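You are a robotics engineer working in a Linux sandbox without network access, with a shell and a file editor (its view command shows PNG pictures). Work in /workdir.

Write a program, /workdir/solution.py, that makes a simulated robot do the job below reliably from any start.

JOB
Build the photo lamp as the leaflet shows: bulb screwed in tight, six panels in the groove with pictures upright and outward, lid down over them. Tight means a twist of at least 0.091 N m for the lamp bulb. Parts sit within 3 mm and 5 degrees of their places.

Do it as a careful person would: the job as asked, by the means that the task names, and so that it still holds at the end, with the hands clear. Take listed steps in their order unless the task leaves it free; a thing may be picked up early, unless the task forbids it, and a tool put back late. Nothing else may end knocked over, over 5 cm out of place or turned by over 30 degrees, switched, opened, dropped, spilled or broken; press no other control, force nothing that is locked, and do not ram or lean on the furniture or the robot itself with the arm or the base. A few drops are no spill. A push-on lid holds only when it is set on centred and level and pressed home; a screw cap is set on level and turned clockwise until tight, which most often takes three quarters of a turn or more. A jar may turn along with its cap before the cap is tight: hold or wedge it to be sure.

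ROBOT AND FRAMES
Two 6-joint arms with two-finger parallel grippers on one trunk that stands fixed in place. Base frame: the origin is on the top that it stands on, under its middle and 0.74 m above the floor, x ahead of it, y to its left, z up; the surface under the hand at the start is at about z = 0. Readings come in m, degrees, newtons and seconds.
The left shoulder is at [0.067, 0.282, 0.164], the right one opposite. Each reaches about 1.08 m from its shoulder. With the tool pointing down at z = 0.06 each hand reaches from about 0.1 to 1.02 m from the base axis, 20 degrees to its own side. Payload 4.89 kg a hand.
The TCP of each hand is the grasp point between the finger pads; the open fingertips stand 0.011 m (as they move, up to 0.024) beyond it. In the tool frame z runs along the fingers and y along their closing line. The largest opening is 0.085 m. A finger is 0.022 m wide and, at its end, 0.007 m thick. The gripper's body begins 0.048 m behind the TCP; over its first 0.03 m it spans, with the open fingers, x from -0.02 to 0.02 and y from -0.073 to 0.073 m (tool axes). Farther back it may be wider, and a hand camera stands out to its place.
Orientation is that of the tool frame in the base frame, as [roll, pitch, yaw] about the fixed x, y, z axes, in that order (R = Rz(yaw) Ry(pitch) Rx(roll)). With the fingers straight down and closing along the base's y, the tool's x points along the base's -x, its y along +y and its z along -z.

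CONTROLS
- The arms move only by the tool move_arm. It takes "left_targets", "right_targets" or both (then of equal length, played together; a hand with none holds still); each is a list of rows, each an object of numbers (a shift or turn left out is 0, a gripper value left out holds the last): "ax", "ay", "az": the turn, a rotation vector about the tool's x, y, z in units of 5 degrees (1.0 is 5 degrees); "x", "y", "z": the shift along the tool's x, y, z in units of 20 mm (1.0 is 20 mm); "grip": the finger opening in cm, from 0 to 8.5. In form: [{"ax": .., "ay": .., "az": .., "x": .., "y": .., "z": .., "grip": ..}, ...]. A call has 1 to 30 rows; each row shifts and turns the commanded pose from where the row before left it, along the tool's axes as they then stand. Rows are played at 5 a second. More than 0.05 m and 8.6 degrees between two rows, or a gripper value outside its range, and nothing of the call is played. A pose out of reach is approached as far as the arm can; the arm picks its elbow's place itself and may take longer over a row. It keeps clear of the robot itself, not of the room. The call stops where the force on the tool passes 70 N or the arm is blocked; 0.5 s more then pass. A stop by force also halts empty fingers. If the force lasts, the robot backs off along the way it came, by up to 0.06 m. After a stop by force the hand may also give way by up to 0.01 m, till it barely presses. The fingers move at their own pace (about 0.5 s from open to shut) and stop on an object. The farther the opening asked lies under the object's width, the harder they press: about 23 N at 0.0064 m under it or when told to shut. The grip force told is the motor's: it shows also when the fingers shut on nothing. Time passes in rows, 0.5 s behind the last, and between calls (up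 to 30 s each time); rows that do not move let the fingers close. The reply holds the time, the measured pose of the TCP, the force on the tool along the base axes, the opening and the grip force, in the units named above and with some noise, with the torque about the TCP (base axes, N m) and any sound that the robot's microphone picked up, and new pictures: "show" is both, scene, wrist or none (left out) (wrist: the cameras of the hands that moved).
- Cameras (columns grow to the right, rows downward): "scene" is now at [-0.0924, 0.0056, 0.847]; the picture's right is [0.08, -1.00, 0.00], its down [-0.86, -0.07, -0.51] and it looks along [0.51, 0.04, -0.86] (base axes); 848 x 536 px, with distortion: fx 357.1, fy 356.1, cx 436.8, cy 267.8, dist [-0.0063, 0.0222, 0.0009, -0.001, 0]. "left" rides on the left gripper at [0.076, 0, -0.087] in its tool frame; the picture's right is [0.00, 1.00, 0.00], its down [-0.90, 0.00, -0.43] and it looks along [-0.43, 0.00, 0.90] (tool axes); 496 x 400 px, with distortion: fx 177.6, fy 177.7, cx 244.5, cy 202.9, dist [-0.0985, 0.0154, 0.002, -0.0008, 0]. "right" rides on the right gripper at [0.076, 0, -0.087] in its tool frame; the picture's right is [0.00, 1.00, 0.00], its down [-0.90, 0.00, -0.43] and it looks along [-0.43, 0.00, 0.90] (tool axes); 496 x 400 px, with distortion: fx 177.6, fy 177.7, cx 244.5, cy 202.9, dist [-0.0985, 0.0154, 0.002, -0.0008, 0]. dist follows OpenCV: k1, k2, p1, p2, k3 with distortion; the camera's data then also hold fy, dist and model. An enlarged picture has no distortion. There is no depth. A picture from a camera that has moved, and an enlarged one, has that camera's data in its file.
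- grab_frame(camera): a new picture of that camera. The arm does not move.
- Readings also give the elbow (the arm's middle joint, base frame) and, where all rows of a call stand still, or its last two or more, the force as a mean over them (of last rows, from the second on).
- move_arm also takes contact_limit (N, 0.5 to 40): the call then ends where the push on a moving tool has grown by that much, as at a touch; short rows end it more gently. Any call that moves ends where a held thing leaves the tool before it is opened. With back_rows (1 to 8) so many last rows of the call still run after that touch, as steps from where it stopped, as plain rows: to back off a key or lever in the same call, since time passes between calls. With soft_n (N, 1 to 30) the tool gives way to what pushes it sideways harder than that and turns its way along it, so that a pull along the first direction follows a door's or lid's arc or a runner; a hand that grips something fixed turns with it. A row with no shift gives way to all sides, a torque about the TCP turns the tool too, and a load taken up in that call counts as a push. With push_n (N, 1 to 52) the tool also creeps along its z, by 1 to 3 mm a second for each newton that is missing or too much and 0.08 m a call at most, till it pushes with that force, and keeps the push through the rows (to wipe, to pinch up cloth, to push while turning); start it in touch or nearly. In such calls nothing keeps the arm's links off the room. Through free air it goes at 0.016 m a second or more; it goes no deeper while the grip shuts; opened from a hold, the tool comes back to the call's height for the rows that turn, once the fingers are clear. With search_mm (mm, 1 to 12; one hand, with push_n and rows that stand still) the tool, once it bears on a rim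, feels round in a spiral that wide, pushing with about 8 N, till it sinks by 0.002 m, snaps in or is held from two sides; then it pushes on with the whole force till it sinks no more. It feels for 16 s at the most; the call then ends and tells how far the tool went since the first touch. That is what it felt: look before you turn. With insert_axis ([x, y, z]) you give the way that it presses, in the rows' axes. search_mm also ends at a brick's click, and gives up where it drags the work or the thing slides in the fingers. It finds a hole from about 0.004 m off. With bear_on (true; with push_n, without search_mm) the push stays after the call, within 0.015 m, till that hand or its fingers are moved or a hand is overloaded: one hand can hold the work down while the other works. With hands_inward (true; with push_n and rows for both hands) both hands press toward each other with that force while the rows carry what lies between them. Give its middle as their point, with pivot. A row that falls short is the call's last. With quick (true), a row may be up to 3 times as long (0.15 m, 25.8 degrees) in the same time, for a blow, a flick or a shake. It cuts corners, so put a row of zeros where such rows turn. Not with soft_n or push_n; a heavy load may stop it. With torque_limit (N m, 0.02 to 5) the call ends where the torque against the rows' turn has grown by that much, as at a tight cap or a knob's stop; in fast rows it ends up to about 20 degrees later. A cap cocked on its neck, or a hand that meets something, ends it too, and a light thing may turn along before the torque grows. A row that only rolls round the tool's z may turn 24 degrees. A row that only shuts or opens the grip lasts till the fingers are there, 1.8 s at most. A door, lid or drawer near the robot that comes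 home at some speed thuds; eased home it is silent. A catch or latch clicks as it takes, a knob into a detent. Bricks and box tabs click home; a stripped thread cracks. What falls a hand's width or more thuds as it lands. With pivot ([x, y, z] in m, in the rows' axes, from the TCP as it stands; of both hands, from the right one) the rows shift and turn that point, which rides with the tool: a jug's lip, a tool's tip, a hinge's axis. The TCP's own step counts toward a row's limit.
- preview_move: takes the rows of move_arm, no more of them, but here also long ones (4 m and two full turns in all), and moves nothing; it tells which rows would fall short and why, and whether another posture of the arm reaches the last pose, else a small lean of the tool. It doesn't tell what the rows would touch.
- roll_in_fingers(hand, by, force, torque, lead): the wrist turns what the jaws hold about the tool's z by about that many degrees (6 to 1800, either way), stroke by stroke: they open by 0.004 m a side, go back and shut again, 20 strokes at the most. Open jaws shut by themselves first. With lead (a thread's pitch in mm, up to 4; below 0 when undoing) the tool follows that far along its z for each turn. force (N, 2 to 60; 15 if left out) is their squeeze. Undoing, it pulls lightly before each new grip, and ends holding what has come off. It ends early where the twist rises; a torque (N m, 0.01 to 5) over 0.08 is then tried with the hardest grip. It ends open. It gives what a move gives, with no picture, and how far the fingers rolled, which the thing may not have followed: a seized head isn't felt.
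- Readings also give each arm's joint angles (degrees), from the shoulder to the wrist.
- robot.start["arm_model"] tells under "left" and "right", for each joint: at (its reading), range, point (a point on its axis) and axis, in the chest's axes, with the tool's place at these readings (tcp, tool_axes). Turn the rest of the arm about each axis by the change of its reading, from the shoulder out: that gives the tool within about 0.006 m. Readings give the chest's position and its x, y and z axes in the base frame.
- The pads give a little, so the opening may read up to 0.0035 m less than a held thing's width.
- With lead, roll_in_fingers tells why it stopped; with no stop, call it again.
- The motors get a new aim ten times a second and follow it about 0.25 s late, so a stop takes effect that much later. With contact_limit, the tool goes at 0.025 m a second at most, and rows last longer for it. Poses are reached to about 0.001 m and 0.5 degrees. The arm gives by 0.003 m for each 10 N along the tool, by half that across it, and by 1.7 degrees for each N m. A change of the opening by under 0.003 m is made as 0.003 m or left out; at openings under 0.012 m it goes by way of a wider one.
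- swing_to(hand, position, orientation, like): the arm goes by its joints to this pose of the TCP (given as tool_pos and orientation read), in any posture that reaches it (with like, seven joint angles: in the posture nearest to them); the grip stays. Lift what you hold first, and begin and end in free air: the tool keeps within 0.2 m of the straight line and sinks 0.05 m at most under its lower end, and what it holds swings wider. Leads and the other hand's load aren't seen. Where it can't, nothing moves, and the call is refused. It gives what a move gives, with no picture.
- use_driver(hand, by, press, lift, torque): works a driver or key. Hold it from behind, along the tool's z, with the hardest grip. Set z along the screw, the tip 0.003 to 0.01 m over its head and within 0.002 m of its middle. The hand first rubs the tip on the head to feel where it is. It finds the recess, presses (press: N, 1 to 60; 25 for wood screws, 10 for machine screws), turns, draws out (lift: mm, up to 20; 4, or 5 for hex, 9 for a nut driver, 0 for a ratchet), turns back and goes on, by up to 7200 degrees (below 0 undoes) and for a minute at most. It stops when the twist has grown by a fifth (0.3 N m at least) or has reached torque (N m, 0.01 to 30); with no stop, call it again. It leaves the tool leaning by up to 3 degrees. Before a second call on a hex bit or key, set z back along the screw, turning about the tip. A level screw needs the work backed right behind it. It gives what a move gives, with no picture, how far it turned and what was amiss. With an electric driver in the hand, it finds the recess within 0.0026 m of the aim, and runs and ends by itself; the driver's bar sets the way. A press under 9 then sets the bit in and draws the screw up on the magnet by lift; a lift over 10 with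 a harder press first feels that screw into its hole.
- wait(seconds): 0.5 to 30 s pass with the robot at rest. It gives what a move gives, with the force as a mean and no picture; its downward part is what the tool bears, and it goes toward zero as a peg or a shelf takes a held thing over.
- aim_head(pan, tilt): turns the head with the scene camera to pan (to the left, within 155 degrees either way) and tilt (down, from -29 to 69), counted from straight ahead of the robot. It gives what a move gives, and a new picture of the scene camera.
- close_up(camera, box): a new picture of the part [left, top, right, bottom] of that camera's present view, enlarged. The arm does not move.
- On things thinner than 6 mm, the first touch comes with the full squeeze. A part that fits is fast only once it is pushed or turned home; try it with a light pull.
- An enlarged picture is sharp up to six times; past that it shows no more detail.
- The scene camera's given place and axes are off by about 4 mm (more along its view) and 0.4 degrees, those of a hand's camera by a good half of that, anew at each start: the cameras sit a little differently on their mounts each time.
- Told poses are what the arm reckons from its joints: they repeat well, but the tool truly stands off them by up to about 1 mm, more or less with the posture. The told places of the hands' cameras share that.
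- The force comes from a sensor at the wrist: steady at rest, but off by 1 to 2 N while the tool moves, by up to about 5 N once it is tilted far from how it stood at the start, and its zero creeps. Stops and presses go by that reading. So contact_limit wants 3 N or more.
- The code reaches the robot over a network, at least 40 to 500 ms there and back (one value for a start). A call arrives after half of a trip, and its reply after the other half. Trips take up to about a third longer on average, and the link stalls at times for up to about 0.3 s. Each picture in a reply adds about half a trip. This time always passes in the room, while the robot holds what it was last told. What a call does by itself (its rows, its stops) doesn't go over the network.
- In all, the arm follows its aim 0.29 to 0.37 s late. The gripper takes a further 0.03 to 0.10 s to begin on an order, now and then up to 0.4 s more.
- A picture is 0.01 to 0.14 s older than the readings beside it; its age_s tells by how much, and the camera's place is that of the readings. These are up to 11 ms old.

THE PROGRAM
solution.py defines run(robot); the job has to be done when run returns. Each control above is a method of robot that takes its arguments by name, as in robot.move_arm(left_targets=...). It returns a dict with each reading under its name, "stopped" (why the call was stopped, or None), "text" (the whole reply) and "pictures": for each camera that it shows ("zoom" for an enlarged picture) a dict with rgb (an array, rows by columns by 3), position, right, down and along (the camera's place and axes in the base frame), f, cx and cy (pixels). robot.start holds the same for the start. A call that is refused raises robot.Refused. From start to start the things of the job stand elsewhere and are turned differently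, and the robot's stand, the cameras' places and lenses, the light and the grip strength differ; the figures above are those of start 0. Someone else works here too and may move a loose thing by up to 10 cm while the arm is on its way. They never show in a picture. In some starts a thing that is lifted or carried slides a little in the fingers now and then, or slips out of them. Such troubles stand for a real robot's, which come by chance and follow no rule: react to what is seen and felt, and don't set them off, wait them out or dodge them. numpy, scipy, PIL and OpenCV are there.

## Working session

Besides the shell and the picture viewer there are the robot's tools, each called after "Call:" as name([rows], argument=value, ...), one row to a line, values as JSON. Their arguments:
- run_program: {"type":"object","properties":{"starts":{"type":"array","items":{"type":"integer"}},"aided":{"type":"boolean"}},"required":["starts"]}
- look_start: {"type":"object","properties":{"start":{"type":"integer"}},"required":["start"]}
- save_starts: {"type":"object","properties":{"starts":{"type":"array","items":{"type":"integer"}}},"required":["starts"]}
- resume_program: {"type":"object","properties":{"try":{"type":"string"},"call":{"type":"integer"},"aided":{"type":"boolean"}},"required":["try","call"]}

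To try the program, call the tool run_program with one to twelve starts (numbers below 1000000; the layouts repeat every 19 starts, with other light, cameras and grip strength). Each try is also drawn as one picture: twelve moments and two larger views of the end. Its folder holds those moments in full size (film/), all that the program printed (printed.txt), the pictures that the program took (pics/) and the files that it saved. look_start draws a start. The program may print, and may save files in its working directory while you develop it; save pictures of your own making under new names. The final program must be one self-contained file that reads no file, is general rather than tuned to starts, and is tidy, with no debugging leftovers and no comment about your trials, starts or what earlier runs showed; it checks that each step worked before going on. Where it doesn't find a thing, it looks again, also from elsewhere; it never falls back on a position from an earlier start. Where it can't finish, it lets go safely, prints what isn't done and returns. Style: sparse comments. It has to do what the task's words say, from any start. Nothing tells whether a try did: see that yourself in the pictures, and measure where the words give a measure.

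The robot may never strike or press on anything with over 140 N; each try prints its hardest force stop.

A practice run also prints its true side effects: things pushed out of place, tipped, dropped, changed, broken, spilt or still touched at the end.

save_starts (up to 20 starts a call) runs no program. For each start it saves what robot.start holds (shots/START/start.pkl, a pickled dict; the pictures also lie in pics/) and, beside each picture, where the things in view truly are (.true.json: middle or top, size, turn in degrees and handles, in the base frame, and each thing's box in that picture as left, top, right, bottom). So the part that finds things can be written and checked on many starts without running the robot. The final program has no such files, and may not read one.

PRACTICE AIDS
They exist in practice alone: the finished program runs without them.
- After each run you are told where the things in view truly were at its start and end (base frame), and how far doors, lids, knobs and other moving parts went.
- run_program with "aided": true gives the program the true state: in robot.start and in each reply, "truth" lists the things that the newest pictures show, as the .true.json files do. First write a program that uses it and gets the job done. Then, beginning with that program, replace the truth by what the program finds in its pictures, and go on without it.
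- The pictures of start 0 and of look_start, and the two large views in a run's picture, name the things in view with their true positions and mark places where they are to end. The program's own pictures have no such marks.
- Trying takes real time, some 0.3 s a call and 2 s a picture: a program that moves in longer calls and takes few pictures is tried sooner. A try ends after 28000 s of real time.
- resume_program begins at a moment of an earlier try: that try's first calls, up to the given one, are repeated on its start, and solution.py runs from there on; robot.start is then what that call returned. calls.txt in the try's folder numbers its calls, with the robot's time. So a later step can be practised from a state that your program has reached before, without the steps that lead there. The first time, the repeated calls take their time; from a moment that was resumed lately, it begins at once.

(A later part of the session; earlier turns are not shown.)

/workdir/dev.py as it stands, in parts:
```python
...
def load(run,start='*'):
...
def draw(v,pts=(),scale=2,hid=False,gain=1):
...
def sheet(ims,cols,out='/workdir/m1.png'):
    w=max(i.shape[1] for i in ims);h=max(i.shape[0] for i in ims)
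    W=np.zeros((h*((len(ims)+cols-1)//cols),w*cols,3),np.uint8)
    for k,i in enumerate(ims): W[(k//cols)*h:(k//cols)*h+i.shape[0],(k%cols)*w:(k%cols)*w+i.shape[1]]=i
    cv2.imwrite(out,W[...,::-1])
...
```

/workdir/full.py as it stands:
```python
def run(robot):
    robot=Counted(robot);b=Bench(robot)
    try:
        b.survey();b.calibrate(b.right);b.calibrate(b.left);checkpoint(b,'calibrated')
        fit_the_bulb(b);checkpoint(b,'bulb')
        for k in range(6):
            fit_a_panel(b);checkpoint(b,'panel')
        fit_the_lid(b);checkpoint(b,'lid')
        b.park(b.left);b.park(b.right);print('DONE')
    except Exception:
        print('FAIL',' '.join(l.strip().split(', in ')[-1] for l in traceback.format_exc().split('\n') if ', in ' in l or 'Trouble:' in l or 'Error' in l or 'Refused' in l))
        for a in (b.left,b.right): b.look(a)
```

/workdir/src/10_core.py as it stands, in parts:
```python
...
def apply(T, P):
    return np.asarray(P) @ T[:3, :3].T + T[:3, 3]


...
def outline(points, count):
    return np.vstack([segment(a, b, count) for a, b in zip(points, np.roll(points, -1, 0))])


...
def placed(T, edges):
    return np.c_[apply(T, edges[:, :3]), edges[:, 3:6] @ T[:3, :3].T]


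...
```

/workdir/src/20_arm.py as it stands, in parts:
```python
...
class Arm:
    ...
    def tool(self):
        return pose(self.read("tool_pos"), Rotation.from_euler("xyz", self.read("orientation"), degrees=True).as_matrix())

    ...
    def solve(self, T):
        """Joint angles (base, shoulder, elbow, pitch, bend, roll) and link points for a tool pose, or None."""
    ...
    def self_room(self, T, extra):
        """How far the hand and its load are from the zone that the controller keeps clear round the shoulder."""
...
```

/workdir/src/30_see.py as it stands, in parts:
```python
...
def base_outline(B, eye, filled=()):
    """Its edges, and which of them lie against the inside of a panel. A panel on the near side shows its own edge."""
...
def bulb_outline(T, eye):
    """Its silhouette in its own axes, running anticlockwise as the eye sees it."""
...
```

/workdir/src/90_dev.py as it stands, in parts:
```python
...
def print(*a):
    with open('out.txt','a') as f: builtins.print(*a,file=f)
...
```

Call:
run_program(starts=[0,1,2,3,5,7,8,9])

```text
start 0: the program ran to its end; ended at 291 s after 171 calls; force stops 0; side effects: lamp panel2 is still touched; picture: runs/021_start0/film.png
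truly, at the start (base frame, m): photo lamp base middle [0.227, 0.008, 0.02], turned -19.0 degrees; photo panel middle [0.142, 0.278, 0.054], turned -92.0 degrees; photo panel middle [0.194, 0.276, 0.054], turned -92.0 degrees; photo panel middle [0.252, 0.274, 0.054], turned -92.0 degrees; photo panel middle [0.138, 0.178, 0.054], turned -92.0 degrees; photo panel middle [0.19, 0.176, 0.054], turned -92.0 degrees; photo panel middle [0.248, 0.174, 0.054], turned -92.0 degrees; photo lamp lid middle [0.153, -0.249, 0.026], turned -4.0 degrees; lamp bulb middle [0.142, -0.13, 0.043], turned -89.0 degrees; photo lamp leaflet middle [0.489, -0.004, 0.133], turned -83.0 degrees; panel board middle [0.193, 0.226, 0.012], turned -92.0 degrees; lid board middle [0.188, -0.224, 0.012], turned -89.0 degrees
truly, at the end (base frame, m): photo lamp base middle [0.227, 0.01, 0.02], turned -26.0 degrees; photo panel middle [0.143, 0.278, 0.054], turned -92.0 degrees; photo panel middle [0.195, 0.276, 0.054], turned -92.0 degrees; photo panel middle [0.19, 0.053, 0.072], turned -146.0 degrees; photo panel middle [0.251, 0.058, 0.057], turned 154.0 degrees; photo panel middle [0.284, 0.014, 0.057], turned 94.0 degrees; photo panel middle [0.248, 0.174, 0.054], turned -92.0 degrees; photo lamp lid middle [0.153, -0.248, 0.026], turned -4.0 degrees; lamp bulb middle [0.227, 0.01, 0.06], turned 117.0 degrees; panel board middle [0.193, 0.226, 0.012], turned -92.0 degrees; lid board middle [0.188, -0.223, 0.012], turned -89.0 degrees; photo lamp leaflet middle [0.489, -0.004, 0.133], turned -83.0 degrees

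start 1: the program ran to its end; ended at 69 s after 37 calls; force stops 0; side effects: none; picture: runs/021_start1/film.png
truly, at the start (base frame, m): photo lamp base middle [0.271, -0.186, 0.02], turned 146.0 degrees; photo panel middle [0.189, 0.077, 0.054], turned -92.0 degrees; photo panel middle [0.242, 0.075, 0.054], turned -92.0 degrees; photo panel middle [0.299, 0.073, 0.054], turned -92.0 degrees; photo panel middle [0.186, -0.023, 0.054], turned -92.0 degrees; photo panel middle [0.238, -0.025, 0.054], turned -92.0 degrees; photo panel middle [0.295, -0.027, 0.054], turned -92.0 degrees; photo lamp lid middle [0.229, -0.521, 0.026], turned -73.0 degrees; photo lamp leaflet middle [0.495, -0.088, 0.133], turned -92.0 degrees; folded cleaning cloth middle [0.89, 0.21, 0.13], turned 180.0 degrees; panel board middle [0.24, 0.025, 0.012], turned -92.0 degrees; lid board middle [0.222, -0.423, 0.012], turned -92.0 degrees
truly, at the end (base frame, m): photo lamp base middle [0.271, -0.186, 0.02], turned 146.0 degrees; photo panel middle [0.189, 0.077, 0.054], turned -92.0 degrees; photo panel middle [0.242, 0.075, 0.054], turned -92.0 degrees; photo panel middle [0.299, 0.073, 0.054], turned -92.0 degrees; photo panel middle [0.186, -0.023, 0.054], turned -92.0 degrees; photo panel middle [0.238, -0.025, 0.054], turned -92.0 degrees; photo panel middle [0.295, -0.027, 0.054], turned -92.0 degrees; photo lamp lid middle [0.229, -0.521, 0.026], turned -73.0 degrees; lamp bulb middle [0.18, -0.326, 0.043], turned -92.0 degrees; panel board middle [0.24, 0.025, 0.012], turned -92.0 degrees; photo lamp leaflet middle [0.495, -0.088, 0.133], turned -92.0 degrees; folded cleaning cloth middle [0.89, 0.21, 0.13], turned 180.0 degrees

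start 2: the program ran to its end; ended at 85 s after 37 calls; force stops 0; side effects: none; picture: runs/021_start2/film.png
truly, at the start (base frame, m): photo lamp base middle [0.29, -0.136, 0.02], turned 83.0 degrees; photo panel middle [0.174, 0.134, 0.054], turned -88.0 degrees; photo panel middle [0.226, 0.136, 0.054], turned -88.0 degrees; photo panel middle [0.283, 0.139, 0.054], turned -88.0 degrees; photo panel middle [0.178, 0.034, 0.054], turned -88.0 degrees; photo panel middle [0.23, 0.037, 0.054], turned -88.0 degrees; photo panel middle [0.288, 0.039, 0.054], turned -88.0 degrees; photo lamp lid middle [0.232, -0.482, 0.026], turned 81.0 degrees; folded cleaning cloth middle [0.89, 0.26, 0.13], turned 180.0 degrees; photo lamp leaflet middle [0.526, -0.219, 0.133], turned -93.0 degrees
truly, at the end (base frame, m): photo lamp base middle [0.29, -0.136, 0.02], turned 83.0 degrees; photo panel middle [0.174, 0.134, 0.054], turned -88.0 degrees; photo panel middle [0.226, 0.136, 0.054], turned -88.0 degrees; photo panel middle [0.283, 0.139, 0.054], turned -88.0 degrees; photo panel middle [0.178, 0.034, 0.054], turned -88.0 degrees; photo panel middle [0.23, 0.037, 0.054], turned -88.0 degrees; photo panel middle [0.288, 0.039, 0.054], turned -88.0 degrees; photo lamp lid middle [0.232, -0.482, 0.026], turned 81.0 degrees; lamp bulb middle [0.178, -0.34, 0.022], turned 52.0 degrees; panel board middle [0.228, 0.087, 0.012], turned -88.0 degrees; folded cleaning cloth middle [0.89, 0.26, 0.13], turned 180.0 degrees; photo lamp leaflet middle [0.526, -0.219, 0.133], turned -93.0 degrees

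start 3: the program ran to its end; ended at 675 s after 362 calls; force stops 0; side effects: none; picture: runs/021_start3/film.png
truly, at the start (base frame, m): photo lamp base middle [0.299, -0.077, 0.02], turned -79.0 degrees; photo panel middle [0.217, 0.176, 0.054], turned -87.0 degrees; photo panel middle [0.27, 0.18, 0.054], turned -87.0 degrees; photo panel middle [0.327, 0.183, 0.054], turned -87.0 degrees; photo panel middle [0.223, 0.076, 0.054], turned -87.0 degrees; photo panel middle [0.276, 0.08, 0.054], turned -87.0 degrees; photo panel middle [0.333, 0.083, 0.054], turned -87.0 degrees; photo lamp lid middle [0.322, -0.426, 0.026], turned 25.0 degrees; lamp bulb middle [0.34, -0.248, 0.022], turned -125.0 degrees; photo lamp leaflet middle [0.559, -0.203, 0.133], turned -90.0 degrees; panel board middle [0.273, 0.13, 0.012], turned -87.0 degrees; lid board middle [0.3, -0.325, 0.012], turned -93.0 degrees
truly, at the end (base frame, m): photo lamp base middle [0.309, -0.08, 0.02], turned -103.0 degrees; photo panel middle [0.363, -0.093, 0.057], turned 77.0 degrees; photo panel middle [0.347, -0.039, 0.057], turned 137.0 degrees; photo panel middle [0.293, -0.026, 0.057], turned -163.0 degrees; photo panel middle [0.326, -0.133, 0.057], turned 17.0 degrees; photo panel middle [0.27, -0.121, 0.057], turned -43.0 degrees; photo panel middle [0.254, -0.067, 0.057], turned -103.0 degrees; photo lamp lid middle [0.309, -0.079, 0.111], turned 18.0 degrees; lamp bulb middle [0.309, -0.08, 0.06], turned 99.0 degrees; photo lamp leaflet middle [0.559, -0.203, 0.133], turned -90.0 degrees; folded cleaning cloth middle [0.94, 0.31, 0.13], turned 180.0 degrees

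start 5: the program ran to its end; ended at 60 s after 35 calls; force stops 0; side effects: lamp board is still touched; picture: runs/021_start5/film.png
truly, at the start (base frame, m): photo lamp base middle [0.284, -0.032, 0.02], turned -21.0 degrees; photo panel middle [0.187, 0.225, 0.054], turned -90.0 degrees; photo panel middle [0.24, 0.225, 0.054], turned -90.0 degrees; photo panel middle [0.297, 0.225, 0.054], turned -90.0 degrees; photo panel middle [0.187, 0.125, 0.054], turned -90.0 degrees; photo panel middle [0.24, 0.125, 0.054], turned -90.0 degrees; photo panel middle [0.297, 0.125, 0.054], turned -90.0 degrees; photo lamp lid middle [0.283, -0.308, 0.026], turned -21.0 degrees; lamp bulb middle [0.222, -0.172, 0.022], turned -7.0 degrees; photo lamp leaflet middle [0.508, -0.052, 0.133], turned -87.0 degrees; lid board middle [0.24, -0.27, 0.012], turned -90.0 degrees; panel board middle [0.24, 0.175, 0.012], turned -90.0 degrees; folded cleaning cloth middle [0.89, 0.36, 0.13], turned 180.0 degrees
truly, at the end (base frame, m): photo lamp base middle [0.284, -0.032, 0.02], turned -21.0 degrees; photo panel middle [0.187, 0.225, 0.054], turned -90.0 degrees; photo panel middle [0.24, 0.225, 0.054], turned -90.0 degrees; photo panel middle [0.297, 0.225, 0.054], turned -90.0 degrees; photo panel middle [0.187, 0.125, 0.054], turned -90.0 degrees; photo panel middle [0.24, 0.125, 0.054], turned -90.0 degrees; photo panel middle [0.297, 0.125, 0.054], turned -90.0 degrees; photo lamp lid middle [0.283, -0.308, 0.026], turned -21.0 degrees; lamp bulb middle [0.229, -0.172, 0.022], turned 0.0 degrees; lid board middle [0.24, -0.27, 0.011], turned -90.0 degrees; photo lamp leaflet middle [0.508, -0.052, 0.133], turned -87.0 degrees; panel board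 middle [0.24, 0.175, 0.012], turned -90.0 degrees; folded cleaning cloth middle [0.89, 0.36, 0.13], turned 180.0 degrees

start 7: the program ran to its end; ended at 689 s after 362 calls; force stops 0; side effects: none; picture: runs/021_start7/film.png
truly, at the start (base frame, m): photo lamp base middle [0.302, -0.086, 0.02], turned -134.0 degrees; photo panel middle [0.234, 0.18, 0.054], turned -87.0 degrees; photo panel middle [0.287, 0.183, 0.054], turned -87.0 degrees; photo panel middle [0.344, 0.186, 0.054], turned -87.0 degrees; photo panel middle [0.24, 0.08, 0.054], turned -87.0 degrees; photo panel middle [0.293, 0.083, 0.054], turned -87.0 degrees; photo panel middle [0.35, 0.086, 0.054], turned -87.0 degrees; photo lamp lid middle [0.324, -0.369, 0.026], turned 85.0 degrees; lamp bulb middle [0.342, -0.225, 0.022], turned 140.0 degrees; photo lamp leaflet middle [0.539, -0.033, 0.133], turned -88.0 degrees; lid board middle [0.284, -0.314, 0.012], turned -99.0 degrees; panel board middle [0.29, 0.133, 0.012], turned -87.0 degrees
truly, at the end (base frame, m): photo lamp base middle [0.302, -0.088, 0.02], turned -142.0 degrees; photo panel middle [0.336, -0.132, 0.057], turned 38.0 degrees; photo panel middle [0.357, -0.08, 0.057], turned 98.0 degrees; photo panel middle [0.323, -0.036, 0.057], turned 158.0 degrees; photo panel middle [0.282, -0.14, 0.057], turned -22.0 degrees; photo panel middle [0.247, -0.096, 0.057], turned -81.0 degrees; photo panel middle [0.267, -0.044, 0.057], turned -142.0 degrees; photo lamp lid middle [0.302, -0.088, 0.111], turned 98.0 degrees; lamp bulb middle [0.302, -0.088, 0.06], turned 94.0 degrees; photo lamp leaflet middle [0.539, -0.033, 0.133], turned -88.0 degrees; folded cleaning cloth middle [0.94,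 0.31, 0.13], turned 180.0 degrees

start 8: the program ran to its end; ended at 56 s after 35 calls; force stops 0; side effects: none; picture: runs/021_start8/film.png
truly, at the start (base frame, m): photo lamp base middle [0.339, -0.134, 0.02], turned -7.0 degrees; photo panel middle [0.217, 0.112, 0.054], turned -80.0 degrees; photo panel middle [0.269, 0.121, 0.054], turned -80.0 degrees; photo panel middle [0.326, 0.131, 0.054], turned -80.0 degrees; photo panel middle [0.235, 0.014, 0.054], turned -80.0 degrees; photo panel middle [0.287, 0.023, 0.054], turned -80.0 degrees; photo panel middle [0.343, 0.033, 0.054], turned -80.0 degrees; photo lamp lid middle [0.298, -0.474, 0.026], turned -52.0 degrees; lamp bulb middle [0.278, -0.333, 0.022], turned -129.0 degrees; photo lamp leaflet middle [0.571, -0.18, 0.133], turned -97.0 degrees; lid board middle [0.308, -0.407, 0.012], turned -70.0 degrees; panel board middle [0.278, 0.072, 0.012], turned -80.0 degrees
truly, at the end (base frame, m): photo lamp base middle [0.339, -0.134, 0.02], turned -7.0 degrees; photo panel middle [0.217, 0.112, 0.054], turned -80.0 degrees; photo panel middle [0.269, 0.121, 0.054], turned -80.0 degrees; photo panel middle [0.326, 0.131, 0.054], turned -80.0 degrees; photo panel middle [0.235, 0.014, 0.054], turned -80.0 degrees; photo panel middle [0.287, 0.023, 0.054], turned -80.0 degrees; photo panel middle [0.343, 0.033, 0.054], turned -80.0 degrees; photo lamp lid middle [0.298, -0.474, 0.026], turned -52.0 degrees; lamp bulb middle [0.278, -0.333, 0.022], turned -129.0 degrees; lid board middle [0.308, -0.407, 0.012], turned -70.0 degrees; photo lamp leaflet middle [0.571, -0.18, 0.133], turned -97.0 degrees; panel board middle [0.278, 0.072, 0.012], turned -80.0 degrees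; folded cleaning cloth middle [0.94, 0.26, 0.13], turned 180.0 degrees

start 9: the program ran to its end; ended at 103 s after 56 calls; force stops 0; side effects: lamp bulb is still touched; picture: runs/021_start9/film.png
truly, at the start (base frame, m): photo lamp base middle [0.269, -0.092, 0.02], turned 41.0 degrees; photo panel middle [0.227, 0.183, 0.054], turned -87.0 degrees; photo panel middle [0.28, 0.186, 0.054], turned -87.0 degrees; photo panel middle [0.337, 0.189, 0.054], turned -87.0 degrees; photo panel middle [0.233, 0.083, 0.054], turned -87.0 degrees; photo panel middle [0.286, 0.086, 0.054], turned -87.0 degrees; photo panel middle [0.343, 0.09, 0.054], turned -87.0 degrees; photo lamp lid middle [0.243, -0.397, 0.026], turned 151.0 degrees; lamp bulb middle [0.328, -0.255, 0.022], turned -88.0 degrees; photo lamp leaflet middle [0.56, -0.178, 0.133], turned -86.0 degrees; folded cleaning cloth middle [0.94, 0.31, 0.13], turned 180.0 degrees; lid board middle [0.286, -0.334, 0.012], turned -89.0 degrees
truly, at the end (base frame, m): photo lamp base middle [0.269, -0.092, 0.02], turned 41.0 degrees; photo panel middle [0.227, 0.183, 0.054], turned -87.0 degrees; photo panel middle [0.28, 0.186, 0.054], turned -87.0 degrees; photo panel middle [0.337, 0.189, 0.054], turned -87.0 degrees; photo panel middle [0.233, 0.083, 0.054], turned -87.0 degrees; photo panel middle [0.286, 0.086, 0.054], turned -87.0 degrees; photo panel middle [0.343, 0.09, 0.054], turned -87.0 degrees; photo lamp lid middle [0.243, -0.397, 0.026], turned 151.0 degrees; lamp bulb middle [0.269, -0.092, 0.069], turned 91.0 degrees; panel board middle [0.283, 0.136, 0.012], turned -87.0 degrees; lid board middle [0.286, -0.334, 0.012], turned -89.0 degrees; photo lamp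 leaflet middle [0.56, -0.178, 0.133], turned -86.0 degrees
```

```bash
cd /workdir; for d in runs/021_*; do echo $d $(grep -c CHECKP $d/out.txt) $(grep -E "FAIL|DONE" $d/out.txt | cut -c1-300); done
```

```text
runs/021_start0 4 FAIL run fit_a_panel seat_panel <run_path>.Trouble: a panel does not enter the groove
runs/021_start1 1 FAIL run fit_the_bulb pick_bulb locate_bulb <run_path>.Trouble: can't find the bulb
runs/021_start2 1 FAIL run fit_the_bulb pick_bulb locate_bulb <run_path>.Trouble: can't find the bulb
runs/021_start3 9 DONE
runs/021_start5 1 FAIL run fit_the_bulb pick_bulb <run_path>.Trouble: something is in the way of the fingers at the bulb
runs/021_start7 9 DONE
runs/021_start8 1 FAIL run fit_the_bulb pick_bulb feel follow follow <run_path>.Trouble: the right arm fell short of its aim
runs/021_start9 1 FAIL run fit_the_bulb start_thread <run_path>.Trouble: the bulb does not enter the socket
```

```bash
cd /workdir
cat > lg.sh <<'E'
#!/bin/bash
# lg.sh run start from to : log between call numbers
awk -v a=$3 -v b=$4 '/^  #/{n=substr($1,2)+0} n>=a&&n<=b' /workdir/runs/$(printf %03d $1)_start$2/out.txt | grep -v "^  look" | sed 's/stopped in row \([0-9]*\) ([a-z]* hand): the force on the tool changed.*/TOUCH\1/; s/stopped in row \([0-9]*\) ([a-z]* hand): /STOP\1 /; s/  */ /g; s/\[ /[/g; s/ \]/]/g; s/, /,/g; s/ t [0-9.]* / /; s/\([0-9]\.[0-9]\{4\}\)[0-9]*/\1/g' | cut -c1-${5:-190}
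E
chmod +x lg.sh; ./lg.sh 21 3 56 104; echo; ./lg.sh 21 9 50 60;  echo; ./lg.sh 21 5 27 60; echo; ./lg.sh 21 8 27 60 330
```

```text
 #56 go l [0.2987,-0.0787,0.0953] err [-1. -0.8 1.1] [0.4 0.2 0.] F [-5.0,3.6,5.2] T 0.03 w 0.0254 27.4 
 #57 grip l [0.2985,-0.0786,0.0952] err [-1.2 -0.7 1.] [0.3 0.1 -0.1] F [0.1,-0.6,0.1] T 0.01 w 0.0378 0.0 
 #59 go l [0.2996,-0.0789,0.0871] err [-0.3 -1.6 -0.9] [0.3 0.2 0.2] F [-0.2,0.0,-0.1] T 0.03 w 0.0378 0.0 
 #60 go l [0.3,-0.0765,0.0842] err [-0.2 -0.9 -0.6] [0.2 0.2 0.3] F [-0.6,-0.5,0.4] T 0.02 w 0.0378 0.0 
 #61 grip l [0.2989,-0.0767,0.0843] err [-1.3 -1.1 -0.5] [0.3 0.2 0.3] F [-3.5,-0.6,1.1] T 0.01 w 0.0261 26.6 
 #62 go l [0.2989,-0.0767,0.0843] err [-1.3 -1.1 0.5] [0.3 0.2 0.3] F [-4.3,0.3,3.7] T 0.01 w 0.0261 26.5 
 #63 go l [0.2994,-0.0769,0.0823] err [-0.8 -1.3 -1.5] [0.2 0.5 0.1] F [-2.7,-0.7,0.6] T 0.02 w 0.0261 26.8 
 #64 grip l [0.3003,-0.0771,0.0833] err [0.1 -1.5 -0.5] [0.1 0.1 0.1] F [0.0,-0.7,-0.4] T 0.01 w 0.0382 0.1 
 #66 go l [0.2999,-0.0787,0.0867] err [-0. -1.4 0.7] [0.1 0.3 0.1] F [0.1,-0.3,0.1] T -0.01 w 0.0382 0.1 
 #67 go l [0.2993,-0.0771,0.0813] err [-0.6 -1.2 0.1] [0.1 0. 0.2] F [-0.5,-0.7,1.0] T 0.01 w 0.0382 0.1 
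 #68 grip l [0.2991,-0.0771,0.0815] err [-0.8 -1.2 0.3] [0.1 0. 0.1] F [-1.3,-0.4,1.1] T 0.01 w 0.0261 27.0 
 #69 go l [0.2991,-0.0771,0.0815] err [-0.8 -1.2 1.3] [0.1 0.1 0.2] F [-4.3,0.5,3.6] T 0.03 w 0.0261 27.0 
 #70 go l [0.3007,-0.0768,0.0798] err [0.8 -0.9 -0.4] [0.2 0.1 0.4] F [2.2,-0.9,-0.2] T 0.03 w 0.0261 26.9 
 #71 grip l [0.2994,-0.0775,0.0807] err [-0.5 -1.6 0.5] [0.2 0.1 0.3] F [-0.6,0.2,-0.2] T 0.0 w 0.0382 0.1 
 #73 go l [0.2996,-0.0775,0.0838] err [-0.3 -0.2 -0.5] [0. 0.2 0.3] F [-0.9,-0.4,-0.5] T -0.01 w 0.0382 0.0 
 #74 go l [0.2999,-0.0764,0.08] err [-0.3 0.7 -0.7] [0.1 0.4 0.6] F [-0.7,-0.7,-0.2] T 0.0 w 0.0382 0.1 
 #75 grip l [0.2988,-0.0765,0.0805] err [-1.4 0.6 -0.2] [0.3 0.3 0.6] F [-3.5,0.2,1.2] T 0.01 w 0.0257 27.5 
 #76 go l [0.2988,-0.0765,0.0805] err [-1.4 0.6 0.8] [0.3 0.3 0.5] F [-3.9,0.8,3.9] T 0.0 w 0.0257 26.9 
 #77 go l [0.2987,-0.0757,0.0786] err [-1.5 1.4 -1.1] [0.5 0.2 0.5] F [-1.8,2.2,-0.1] T 0.04 w 0.0257 27.3 
 #78 grip l [0.2994,-0.0767,0.0797] err [-0.8 0.4 -0.] [0.5 0.2 0.4] F [-0.6,-0.8,0.0] T 0.0 w 0.0382 0.0 
 #80 go l [0.2996,-0.0768,0.0823] err [-0.3 0.5 -0.1] [0.2 0.3 0.2] F [-0.5,0.1,-0.3] T -0.02 w 0.0382 0.0 
 #81 go l [0.3001,-0.0775,0.0783] err [-0.1 0.3 -0.2] [0.4 0.1 0.4] F [-0.4,-0.1,-0.4] T 0.02 w 0.0382 0.1 
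 #82 grip l [0.2994,-0.0779,0.0786] err [-0.8 -0.1 0.1] [0.3 0.3 0.4] F [-3.5,-0.9,0.9] T 0.02 w 0.0261 27.3 
 #83 go l [0.2994,-0.078,0.0786] err [-0.8 -0.2 1.1] [0.3 0.3 0.4] F [-4.1,0.9,2.7] T 0.02 w 0.0261 26.9 
 #84 go l [0.3004,-0.0763,0.0778] err [0. 0. 0.] [0. 0. 0.] F [-3.0,-0.2,0.8] T -0.04 w 0.0261 26.7 STOP16 the torque grew by the amount asked; the commanded pose is now the measured one 
 #85 go l [0.3004,-0.0763,0.0778] err [0. 0. 2.] [-0.1 -0.1 0.2] F [-2.9,0.7,4.6] T -0.04 w 0.0261 26.8 
 #86 go l [0.3004,-0.0761,0.0778] err [0. 0.2 2.] [-0.1 -0.1 0.6] F [-2.1,2.2,5.1] T 0.08 w 0.0261 26.2 
 #87 go l [0.3006,-0.0756,0.078] err [0.2 0.7 2.2] [-0.1 -0.1 0.8] F [-2.1,1.4,5.4] T 0.09 w 0.0261 27.1 
 #88 go l [0.3007,-0.0754,0.078] err [0.3 0.9 2.2] [-0.1 -0.2 1.] F [-1.4,4.9,5.3] T 0.13 w 0.0261 26.9 
 #89 go l [0.3008,-0.0751,0.0779] err [0.4 1.2 2.1] [-0.1 -0.2 1.1] F [-2.1,4.3,5.6] T 0.14 w 0.0261 26.7 
 #90 go l [0.3009,-0.0747,0.0778] err [0.5 1.6 2.] [-0.1 -0.2 1.] F [-1.4,4.7,5.4] T 0.18 w 0.0261 27.1 
 #91 go l [0.301,-0.0744,0.0778] err [0.6 1.9 2.] [-0.1 -0.2 0.9] F [-2.0,4.3,6.0] T 0.19 w 0.0261 27.0 
 #92 go l [0.3017,-0.0752,0.0779] err [1.3 1.1 2.1] [-0.2 -0.2 1.2] F [-0.7,2.4,4.9] T 0.18 w 0.0261 27.1 
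 #93 go l [0.3019,-0.0751,0.0779] err [1.5 1.2 2.1] [-0.3 -0.4 1.2] F [1.0,3.9,4.5] T 0.21 w 0.0261 26.7 
 #94 go l [0.3021,-0.0751,0.0778] err [1.7 1.2 2.] [-0.3 -0.3 1.1] F [1.8,3.4,4.5] T 0.21 w 0.0261 26.6 
 #95 go l [0.3024,-0.0749,0.0777] err [2. 1.4 1.9] [-0.3 -0.3 1.1] F [1.8,3.2,5.0] T 0.18 w 0.0261 27.0 
 #96 go l [0.3025,-0.0756,0.0779] err [2.1 0.7 2.1] [-0.4 -0.4 0.8] F [2.8,1.1,4.2] T 0.25 w 0.0261 26.6 
twists [0.0,0.08,0.09,0.13,0.14,0.18,0.19,0.18,0.21,0.21,0.18,0.25]
 #97 grip l [0.3025,-0.0756,0.0779] err [2.1 0.7 2.1] [-0.4 -0.4 0.8] F [-0.3,-0.5,0.4] T 0.01 w 0.0382 0.0 
 #98 go l [0.3003,-0.0759,0.1359] err [-0.1 0.4 0.1] [-0.1 -0.2 0.5] F [-0.6,0.4,0.0] T -0.01 w 0.0382 0.1 
CHECKPOINT 98 bulb
PANEL 0 left 5 [0. 180. 0.]
 #99 go l [0.2132,0.1758,0.1392] err [-1.8 -0.4 0.2] [0.1 -0.3 0.5] F [-1.2,-0.9,0.5] T -0.01 w 0.0254 0.0 
board [0.2735 0.1302] 3.4292 0.7217 83
 #101 go l [0.2156,0.1769,0.1291] err [-1.8 -0.3 0.3] [-0.1 0.1 0.4] F [-1.2,-1.3,0.2] T 0.02 w 0.0254 0.0 
 #102 go l [0.2157,0.1765,0.0941] err [-1.7 -0.6 0.4] [-0.3 -0. 0.4] F [-0.3,-0.2,-0.2] T 0.01 w 0.0254 0.0 
 #103 grip l [0.2155,0.1764,0.0941] err [-1.9 -0.7 0.4] [0.2 0. 0.4] F [-1.4,0.1,0.0] T 0.03 w 0.0039 23.2 
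 #104 go l [0.2422,0.1783,0.2025] err [-2.1 -0.4 0.8] [0.1 -0.1 0.4] F [-1.5,-0.4,0.2] T 0.0 w 0.0039 23.0 
sideways [-0.0006 0.0185] 0.9833 59
held panel -0.7212

 #52 go l [0.2698,-0.0918,0.1103] err [0.1 1.2 -0.5] [-0. -0. -0.2] F [-0.3,0.2,0.4] T 0.01 w 0.0253 36.0 
 #53 go l [0.2691,-0.0933,0.1056] err [-0.5 0.9 -0.7] [-0. -0. -0.3] F [0.0,-0.1,-0.1] T 0.01 w 0.0253 35.9 
 #54 go l [0.2693,-0.0924,0.1008] err [0. 0. 0.] [0. 0. 0.] F [-0.2,2.1,0.3] T -0.01 w 0.0253 35.8 TOUCH7
tip [0.2689 -0.0919 0.038] [0.2693 -0.0923 0.]
FAIL run fit_the_bulb start_thread <run_path>.Trouble: the bulb does not enter the socket

 #28 go r [0.2223,-0.1622,0.1349] err [0.6 0.2 -1.3] [-0.1 -0.1 -0.] F [-0.1,-0.3,-0.2] T -0.01 w 0.0851 0.1 
bulb fit [-0.0006 0.0003 -0.0004 -0.5556 -0.8884] 0.9032 [0.2218 -0.172 0.023] [-0.0072 -0.9991 0.0409]
 #30 go r [0.2225,-0.162,0.0903] err [0.6 -0. -1.5] [-0.2 0.1 0.] F [-0.2,0.4,0.1] T 0.01 w 0.0851 0.1 
bulb fit [0.0012 -0. 0.0002 0.0603 -1.0521] 0.8145 [0.2218 -0.1723 0.0218] [-0.0082 -0.9982 0.0593]
 #32 go r [0.2224,-0.1621,0.0694] err [0.5 0.2 -1.3] [-0.1 0. 0.1] F [-0.3,0.6,0.2] T 0.0 w 0.0381 0.1 
 #33 go r [0.2232,-0.162,0.0458] err [0. 0. 0.] [0. 0. 0.] F [-0.1,0.4,0.8] T 0.0 w 0.0381 0.1 TOUCH8
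FAIL run fit_the_bulb pick_bulb <run_path>.Trouble: something is in the way of the fingers at the bulb

 #28 go r [0.2717,-0.3243,0.1364] err [-0.5 0.5 -0.2] [-0.1 -0.1 -0.1] F [0.2,-0.5,0.5] T 0.03 w 0.0851 0.0 
bulb fit [0.0008 -0. -0.0002 -0.2864 -0.3396] 0.8387 [0.2783 -0.3324 0.0221] [0.6305 -0.7756 0.0297]
 #30 go r [0.2714,-0.3241,0.0902] err [-0.6 0.6 -0.6] [0. -0. -0.3] F [0.4,-0.8,1.6] T 0.03 w 0.0851 0.1 
bulb fit [0.0005 -0.0001 0.0002 0.0397 -0.2858] 0.8145 [0.2784 -0.3326 0.0216] [0.6298 -0.776 0.0347]
 #32 go r [0.2717,-0.3242,0.0702] err [-0.4 0.6 -0.2] [-0.1 0.1 -0.3] F [-0.3,-0.1,0.4] T 0.02 w 0.0381 0.0 
FAIL run fit_the_bulb pick_bulb feel follow follow <run_path>.Trouble: the right arm fell short of its aim
```

```bash
cd /workdir; ./lg.sh 21 3 105 108|grep base; ./lg.sh 21 1 22 60 | grep -v "#" | cut -c1-120;./lg.sh 21 2 22 60 | grep -v "#"| cut -c1-120;  ./lg.sh 21 9 30 52 | grep -v "#"; ./lg.sh 21 0 140 172 130| grep -v "^ #.*F .-\?[01]"
cat > t5.py <<'E'
from dev import *
ims=[]
W=load(21,5);w=W[-3];ims.append(draw(w,[(placed(w.state['bulb'],bulb_outline(w.state['bulb'],w.eye)),(255,0,0))],scale=1));ims.append(draw(W[-1],scale=1))
W=load(21,9);w=W[-3];T=w.tool@w.held;ims.append(draw(w,[(placed(T,bulb_outline(T,w.eye)),(255,0,0))],scale=1));ims.append(draw(W[-2],scale=1))
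W=load(21,0)
for w in (W[-9],W[-3]): 
    B=w.state['base'];F=w.state['filled'];ims.append(draw(w,[(placed(B,base_outline(B,w.eye,F)[0]),(0,255,0)),(outline(apply(w.tool@w.held,np.array([[-.0295,-.002,0],[.0295,-.002,0],[.0295,.002,0],[-.0295,.002,0]])),8),(255,0,0))],scale=1))
ims.append(draw(load(21,1)[9],scale=1));ims.append(draw(load(21,2)[9],scale=1))
sheet(ims,4)
W=load(21,8);w=W[-1];arm=Arm.__new__(Arm);arm.root=np.array([0.0599,-0.4201,0.1641]);arm.side=-1;print(w.tool[:3,3],arm.solve(w.tool)[0],arm.self_room(w.tool,np.zeros((0,4))))
E
python t5.py
```

```text
base [1.2675 -0.5003] -19.3793 0.1058 20
base [11.0627 -1.4545] -25.3543 0.1623 31
base [8.1242 -4.6056] -42.3185 0.9901 202
bulb guesses [(0.7,array([0.1775,-0.3289,0.0093])),(0.09,array([0.2392,-0.1118,0.0101])),(0.06,array([0.2723,-0.1064,0.0
bulb guesses [(0.72,array([0.1819,-0.3296,0.019])),(0.72,array([0.1809,-0.3279,0.0098])),(0.33,array([0.0483,0.3317,0.01
bulb guesses [(0.76,array([0.1735,-0.32 ,0.0106])),(0.52,array([0.0868,-0.1272,0.0106])),(0.5,array([0.1044,-0.1463,0.01
bulb near [0.081 -0.1326 0.0498] 0.0423 [0.0987 -0.1468 0.01] [-0.0001 -0.0019 1.]
bulb guesses [(0.76,array([0.1854,-0.3154,0.0203])),(0.17,array([0.3461,-0.0324,0.01])),(0.13,array([0.2845,-0.0974,0.01
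bulb guesses [(0.69,array([0.1865,-0.3133,0.0157])),(0.57,array([0.0948,0.3672,0.0294])),(0.46,array([0.0695,0.4038,0.02
FAIL run fit_the_bulb pick_bulb locate_bulb <run_path>.Trouble: can't find the bulb
bulb guesses [(0.87,array([0.1992,-0.3646,0.0149])),(0.14,array([0.3068,-0.0402,0.0225])),(0.12,array([0.3808,-0.3041,0.
bulb guesses [(0.87,array([0.1985,-0.3718,0.0129])),(0.35,array([0.0463,0.3316,0.0191])),(0.19,array([0.3793,-0.2737,0.0
bulb guesses [(0.85,array([0.1416,-0.3087,0.0078])),(0.48,array([0.1072,-0.149 ,0.0104])),(0.43,array([0.1148,-0.1595,0.
bulb near [0.1031 -0.1509 0.0501] 0.0758 [0.1167 -0.2033 0.0222] [0.1231 0.9924 -0.0002]
bulb guesses [(0.87,array([0.1981,-0.3661,0.0165])),(0.25,array([0.2936,-0.0346,0.0102])),(0.16,array([0.2572,-0.0337,0.
bulb guesses [(0.88,array([0.2002,-0.3701,0.0115])),(0.55,array([0.0939,0.3655,0.03])),(0.52,array([0.0747,0.3976,0.028]
FAIL run fit_the_bulb pick_bulb locate_bulb <run_path>.Trouble: can't find the bulb
bulb fit [0.0007 0. -0.0002 0.2051 0.5689] 0.7741 [0.3282 -0.2551 0.0238] [-0.9988 -0.0429 -0.0248]
held bulb [0.0014 -0.0008 0.0015 0.0736 -1.464] 0.6190 39
held bulb [-0.0002 -0.0008 -0.0003 -0.171 0.3331] 0.5641 44
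base [-0.255 0.1085] -19.5101 0.8843 130
held bulb [-0.0002 0.0006 -0.0011 -0.0284 -1.0985] 0.6216 23
foot [0.9233 -0.3952 18.8002]
foot [-0.014 0.2106 15.4001]
foot [-0.0971 0.4164 13.4002]
foot after [-0.7198 0.4029 12.3892]
held panel 1.7575
base [-0.1423 -0.0093] -25.9291 0.8771 100
foot [-0.0781 -0.2073 17.9002]
foot [0.5547 0.4271 15.9857]
 #149 go l [0.1885,0.051,0.1108] err [0.5 -0.4 0.2] [0.1 -0.2 -0.3] F [2.0,-1.1,0.5] T 0.02 w 0.0039 19.7 
foot [-0.2155 0.6476 13.0302]
foot after [0.1986 0.2913 10.7317]
held panel -0.3853
base [0.0992 0.1271] -25.9836 0.9152 108
foot [0.3457 -0.4855 17.7863]
foot [0.039 -0.7611 14.9863]
foot [-0.1271 -0.7174 13.6863]
foot after [-0.0441 -0.7597 10.6863]
held panel 0.1940
base [0.0064 -0.0272] -25.9540 0.9026 102
foot [0.8019 -0.1902 18.531]
foot [0.8044 0.233 15.386]
foot [1.6595 -0.5357 13.486]
foot after [1.2052 -0.4497 12.9722]
held panel -0.2915
base [-0.195 -0.2577] -25.9584 0.8782 101
foot [-0.5716 0.2159 17.5292]
foot [-1.1558 -0.0507 15.8867]
foot [-0.842 -0.2309 13.7003]
foot after [-0.206 -0.5399 10.6003]
FAIL run fit_a_panel seat_panel <run_path>.Trouble: a panel does not enter the groove
[ 0.272  -0.3244  0.0458] [-10.7933 -31.1123 158.9197 127.8835  90.0648  40.4067] 0.02840622762158619
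```

View /workdir/m1.png

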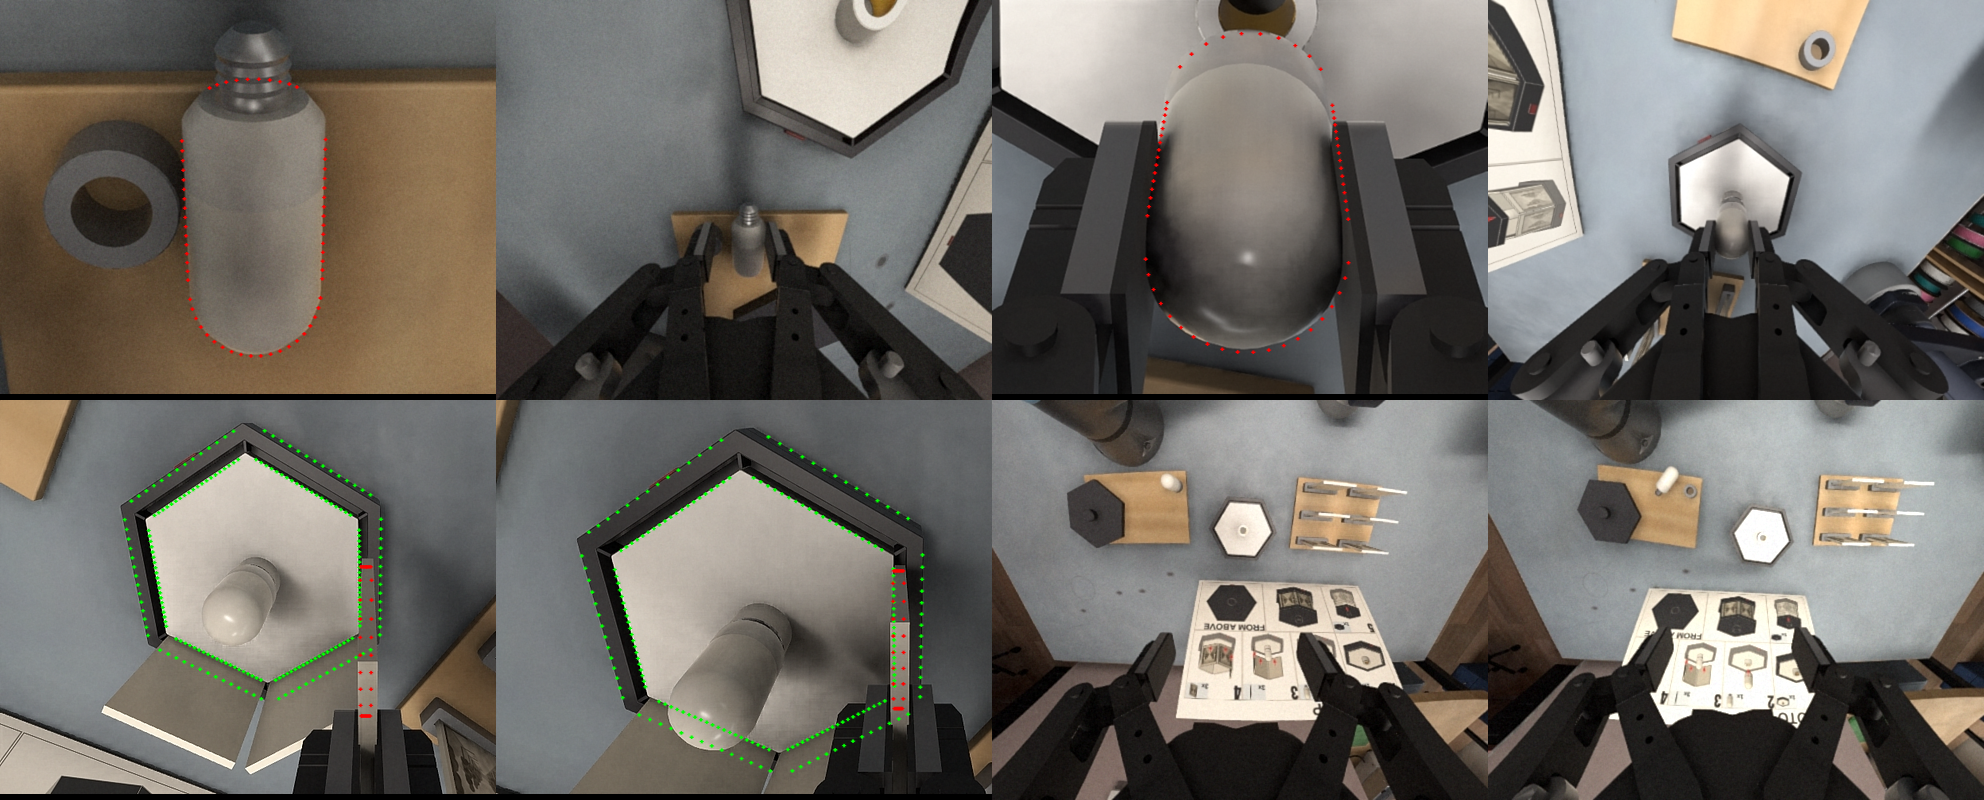

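```bash
cd /workdir; ./lg.sh 21 0 118 147 150; grep -o "right hand out of reach.*" runs/021_start8/out.txt | head -2
```

```text
 #118 go l [0.2831,0.0131,0.1128] err [0.4 -0.1 0.] [-0.5 0. -0.1] F [0.9,-0.5,0.1] T -0.01 w 0.0039 18.8 
foot [-0.3839 0.0027 15.9956]
 #119 go l [0.2831,0.0122,0.1102] err [0.3 -0.4 -0.1] [-0.2 0. -0.1] F [-0.2,0.5,0.7] T 0.0 w 0.0039 19.1 
foot [-0.2263 -0.0631 13.4087]
 #120 go l [0.2836,0.012,0.0976] err [0. 0. 0.] [0. 0. 0.] F [0.0,-0.3,1.2] T -0.01 w 0.0039 19.0 TOUCH15
foot after [0.0096 0.421 0.8087]
 #121 grip l [0.2836,0.012,0.0976] err [0. 0. 0.] [0. 0. 0.] F [0.0,-0.4,1.3] T -0.01 w 0.02 0.0 
 #122 go l [0.2825,0.0129,0.1476] err [-1.1 0.9 0.] [0. 0. 0.] F [0.9,-0.3,0.5] T -0.02 w 0.02 0.0 
CHECKPOINT 122 panel
PANEL 2 left 3 [0. 180. 0.]
 #123 go l [0.2501,0.2743,0.1396] err [-0.3 0.7 0.6] [-0.2 -0.2 -0.] F [0.6,0.1,1.5] T -0.02 w 0.0247 0.0 
board [0.1941 0.2265] -2.2950 0.6234 101
 #125 go l [0.2503,0.274,0.1285] err [-1. 0.4 0.1] [0.2 0.2 -0.2] F [0.4,-0.1,0.5] T -0.01 w 0.0247 0.1 
 #126 go l [0.2521,0.2741,0.0948] err [0.1 0.2 0.9] [0.1 0.1 -0.4] F [0.0,0.4,0.3] T 0.0 w 0.0247 0.1 
 #127 grip l [0.2519,0.2741,0.0948] err [-0.1 0.2 0.9] [0.1 0.2 -0.] F [-0.2,0.4,0.5] T -0.06 w 0.0039 19.7 
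 #128 go l [0.2254,0.2753,0.2028] err [0.3 0.3 0.9] [0.1 0.1 0.1] F [0.6,0.0,0.5] T -0.02 w 0.0039 19.9 
sideways [0.0001 -0.0974] 1.0 60
held panel -0.4806
 #130 go l [0.195,0.0563,0.2028] err [-1.4 0.1 0.] [0.1 0.1 -0.2] F [0.5,-0.3,0.0] T -0.02 w 0.0039 19.3 
held panel -2.8406
base [-0.0662 -0.8333] -25.8317 0.8957 146
 #132 go l [0.1998,0.0569,0.1951] err [-0.3 0. 0.3] [0.2 0.1 -0.3] F [0.2,0.1,0.5] T -0.01 w 0.0039 19.1 
 #133 go l [0.1993,0.0572,0.1202] err [0.3 0.3 0.7] [-0.1 -0.3 -0.] F [-0.7,0.1,4.4] T -0.02 w 0.0039 19.5 
held panel 0.2970
base [0.3698 0.3086] -25.7981 0.8898 105
 #135 go l [0.1994,0.0563,0.1199] err [1. -0.5 4.8] [0.2 -0.7 -0.2] F [-0.2,-0.4,13.1] T -0.04 w 0.0039 18.7 
foot [0.8208 -0.8329 22.0774]
 #136 go l [0.1977,0.0562,0.1158] err [-0.1 -1.3 7.3] [-0.1 -0.2 -0.1] F [-6.2,-1.9,20.4] T -0.04 w 0.0039 19.3 
foot [-2.2898 -0.1245 18.0366]
 #137 go l [0.1977,0.0561,0.1126] err [-1.2 -2.4 8.6] [-0.3 0.3 0.1] F [-9.4,-5.1,26.1] T 0.05 w 0.0039 19.4 
foot [-2.197 -0.0638 14.8302]
 #138 go l [0.1973,0.0555,0.1127] err [0. 0. 0.] [0. 0. 0.] F [-0.3,-0.1,5.3] T 0.0 w 0.0039 18.9 TOUCH4
foot after [-2.5657 -0.3341 14.9176]
 #139 go l [0.197,0.0559,0.1177] err [-0.3 0.4 -2.1] [0. 0. 0.] F [0.7,0.3,0.0] T -0.02 w 0.0039 19.2 
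held panel 9.6230
base [-0.0952 0.0825] -25.9016 0.8956 103
 #141 go l [0.1918,0.052,0.1166] err [0.7 0.6 -1.3] [0. 0. 0.1] F [0.7,0.3,0.0] T 0.0 w 0.0039 19.2 
foot [0.9233 -0.3952 18.8002]
 #142 go l [0.1906,0.0521,0.1132] err [0.5 0.9 -1.4] [-0.1 -0.1 0.2] F [0.2,-0.6,0.4] T -0.03 w 0.0039 18.6 
foot [-0.014 0.2106 15.4001]
 #143 go l [0.1905,0.0521,0.1112] err [0.2 1.1 -1.5] [-0.1 -0.1 0.3] F [1.1,-0.3,0.5] T -0.02 w 0.0039 19.6 
foot [-0.0971 0.4164 13.4002]
 #144 go l [0.1902,0.0517,0.1102] err [0. 0. 0.] [0. 0. 0.] F [0.5,-0.3,0.8] T -0.02 w 0.0039 19.6 TOUCH4
foot after [-0.7198 0.4029 12.3892]
 #145 go l [0.1902,0.0518,0.1201] err [0. 0.1 0.3] [0.1 -0.1 -0.4] F [0.2,0.4,0.3] T -0.01 w 0.0039 19.5 
held panel 1.7575
base [-0.1423 -0.0093] -25.9291 0.8771 100
 #147 go l [0.1893,0.0506,0.1157] err [0.4 -0.6 0.2] [0.1 -0.1 -0.2] F [0.7,-0.2,0.4] T -0.03 w 0.0039 18.7 
foot [-0.0781 -0.2073 17.9002]
```

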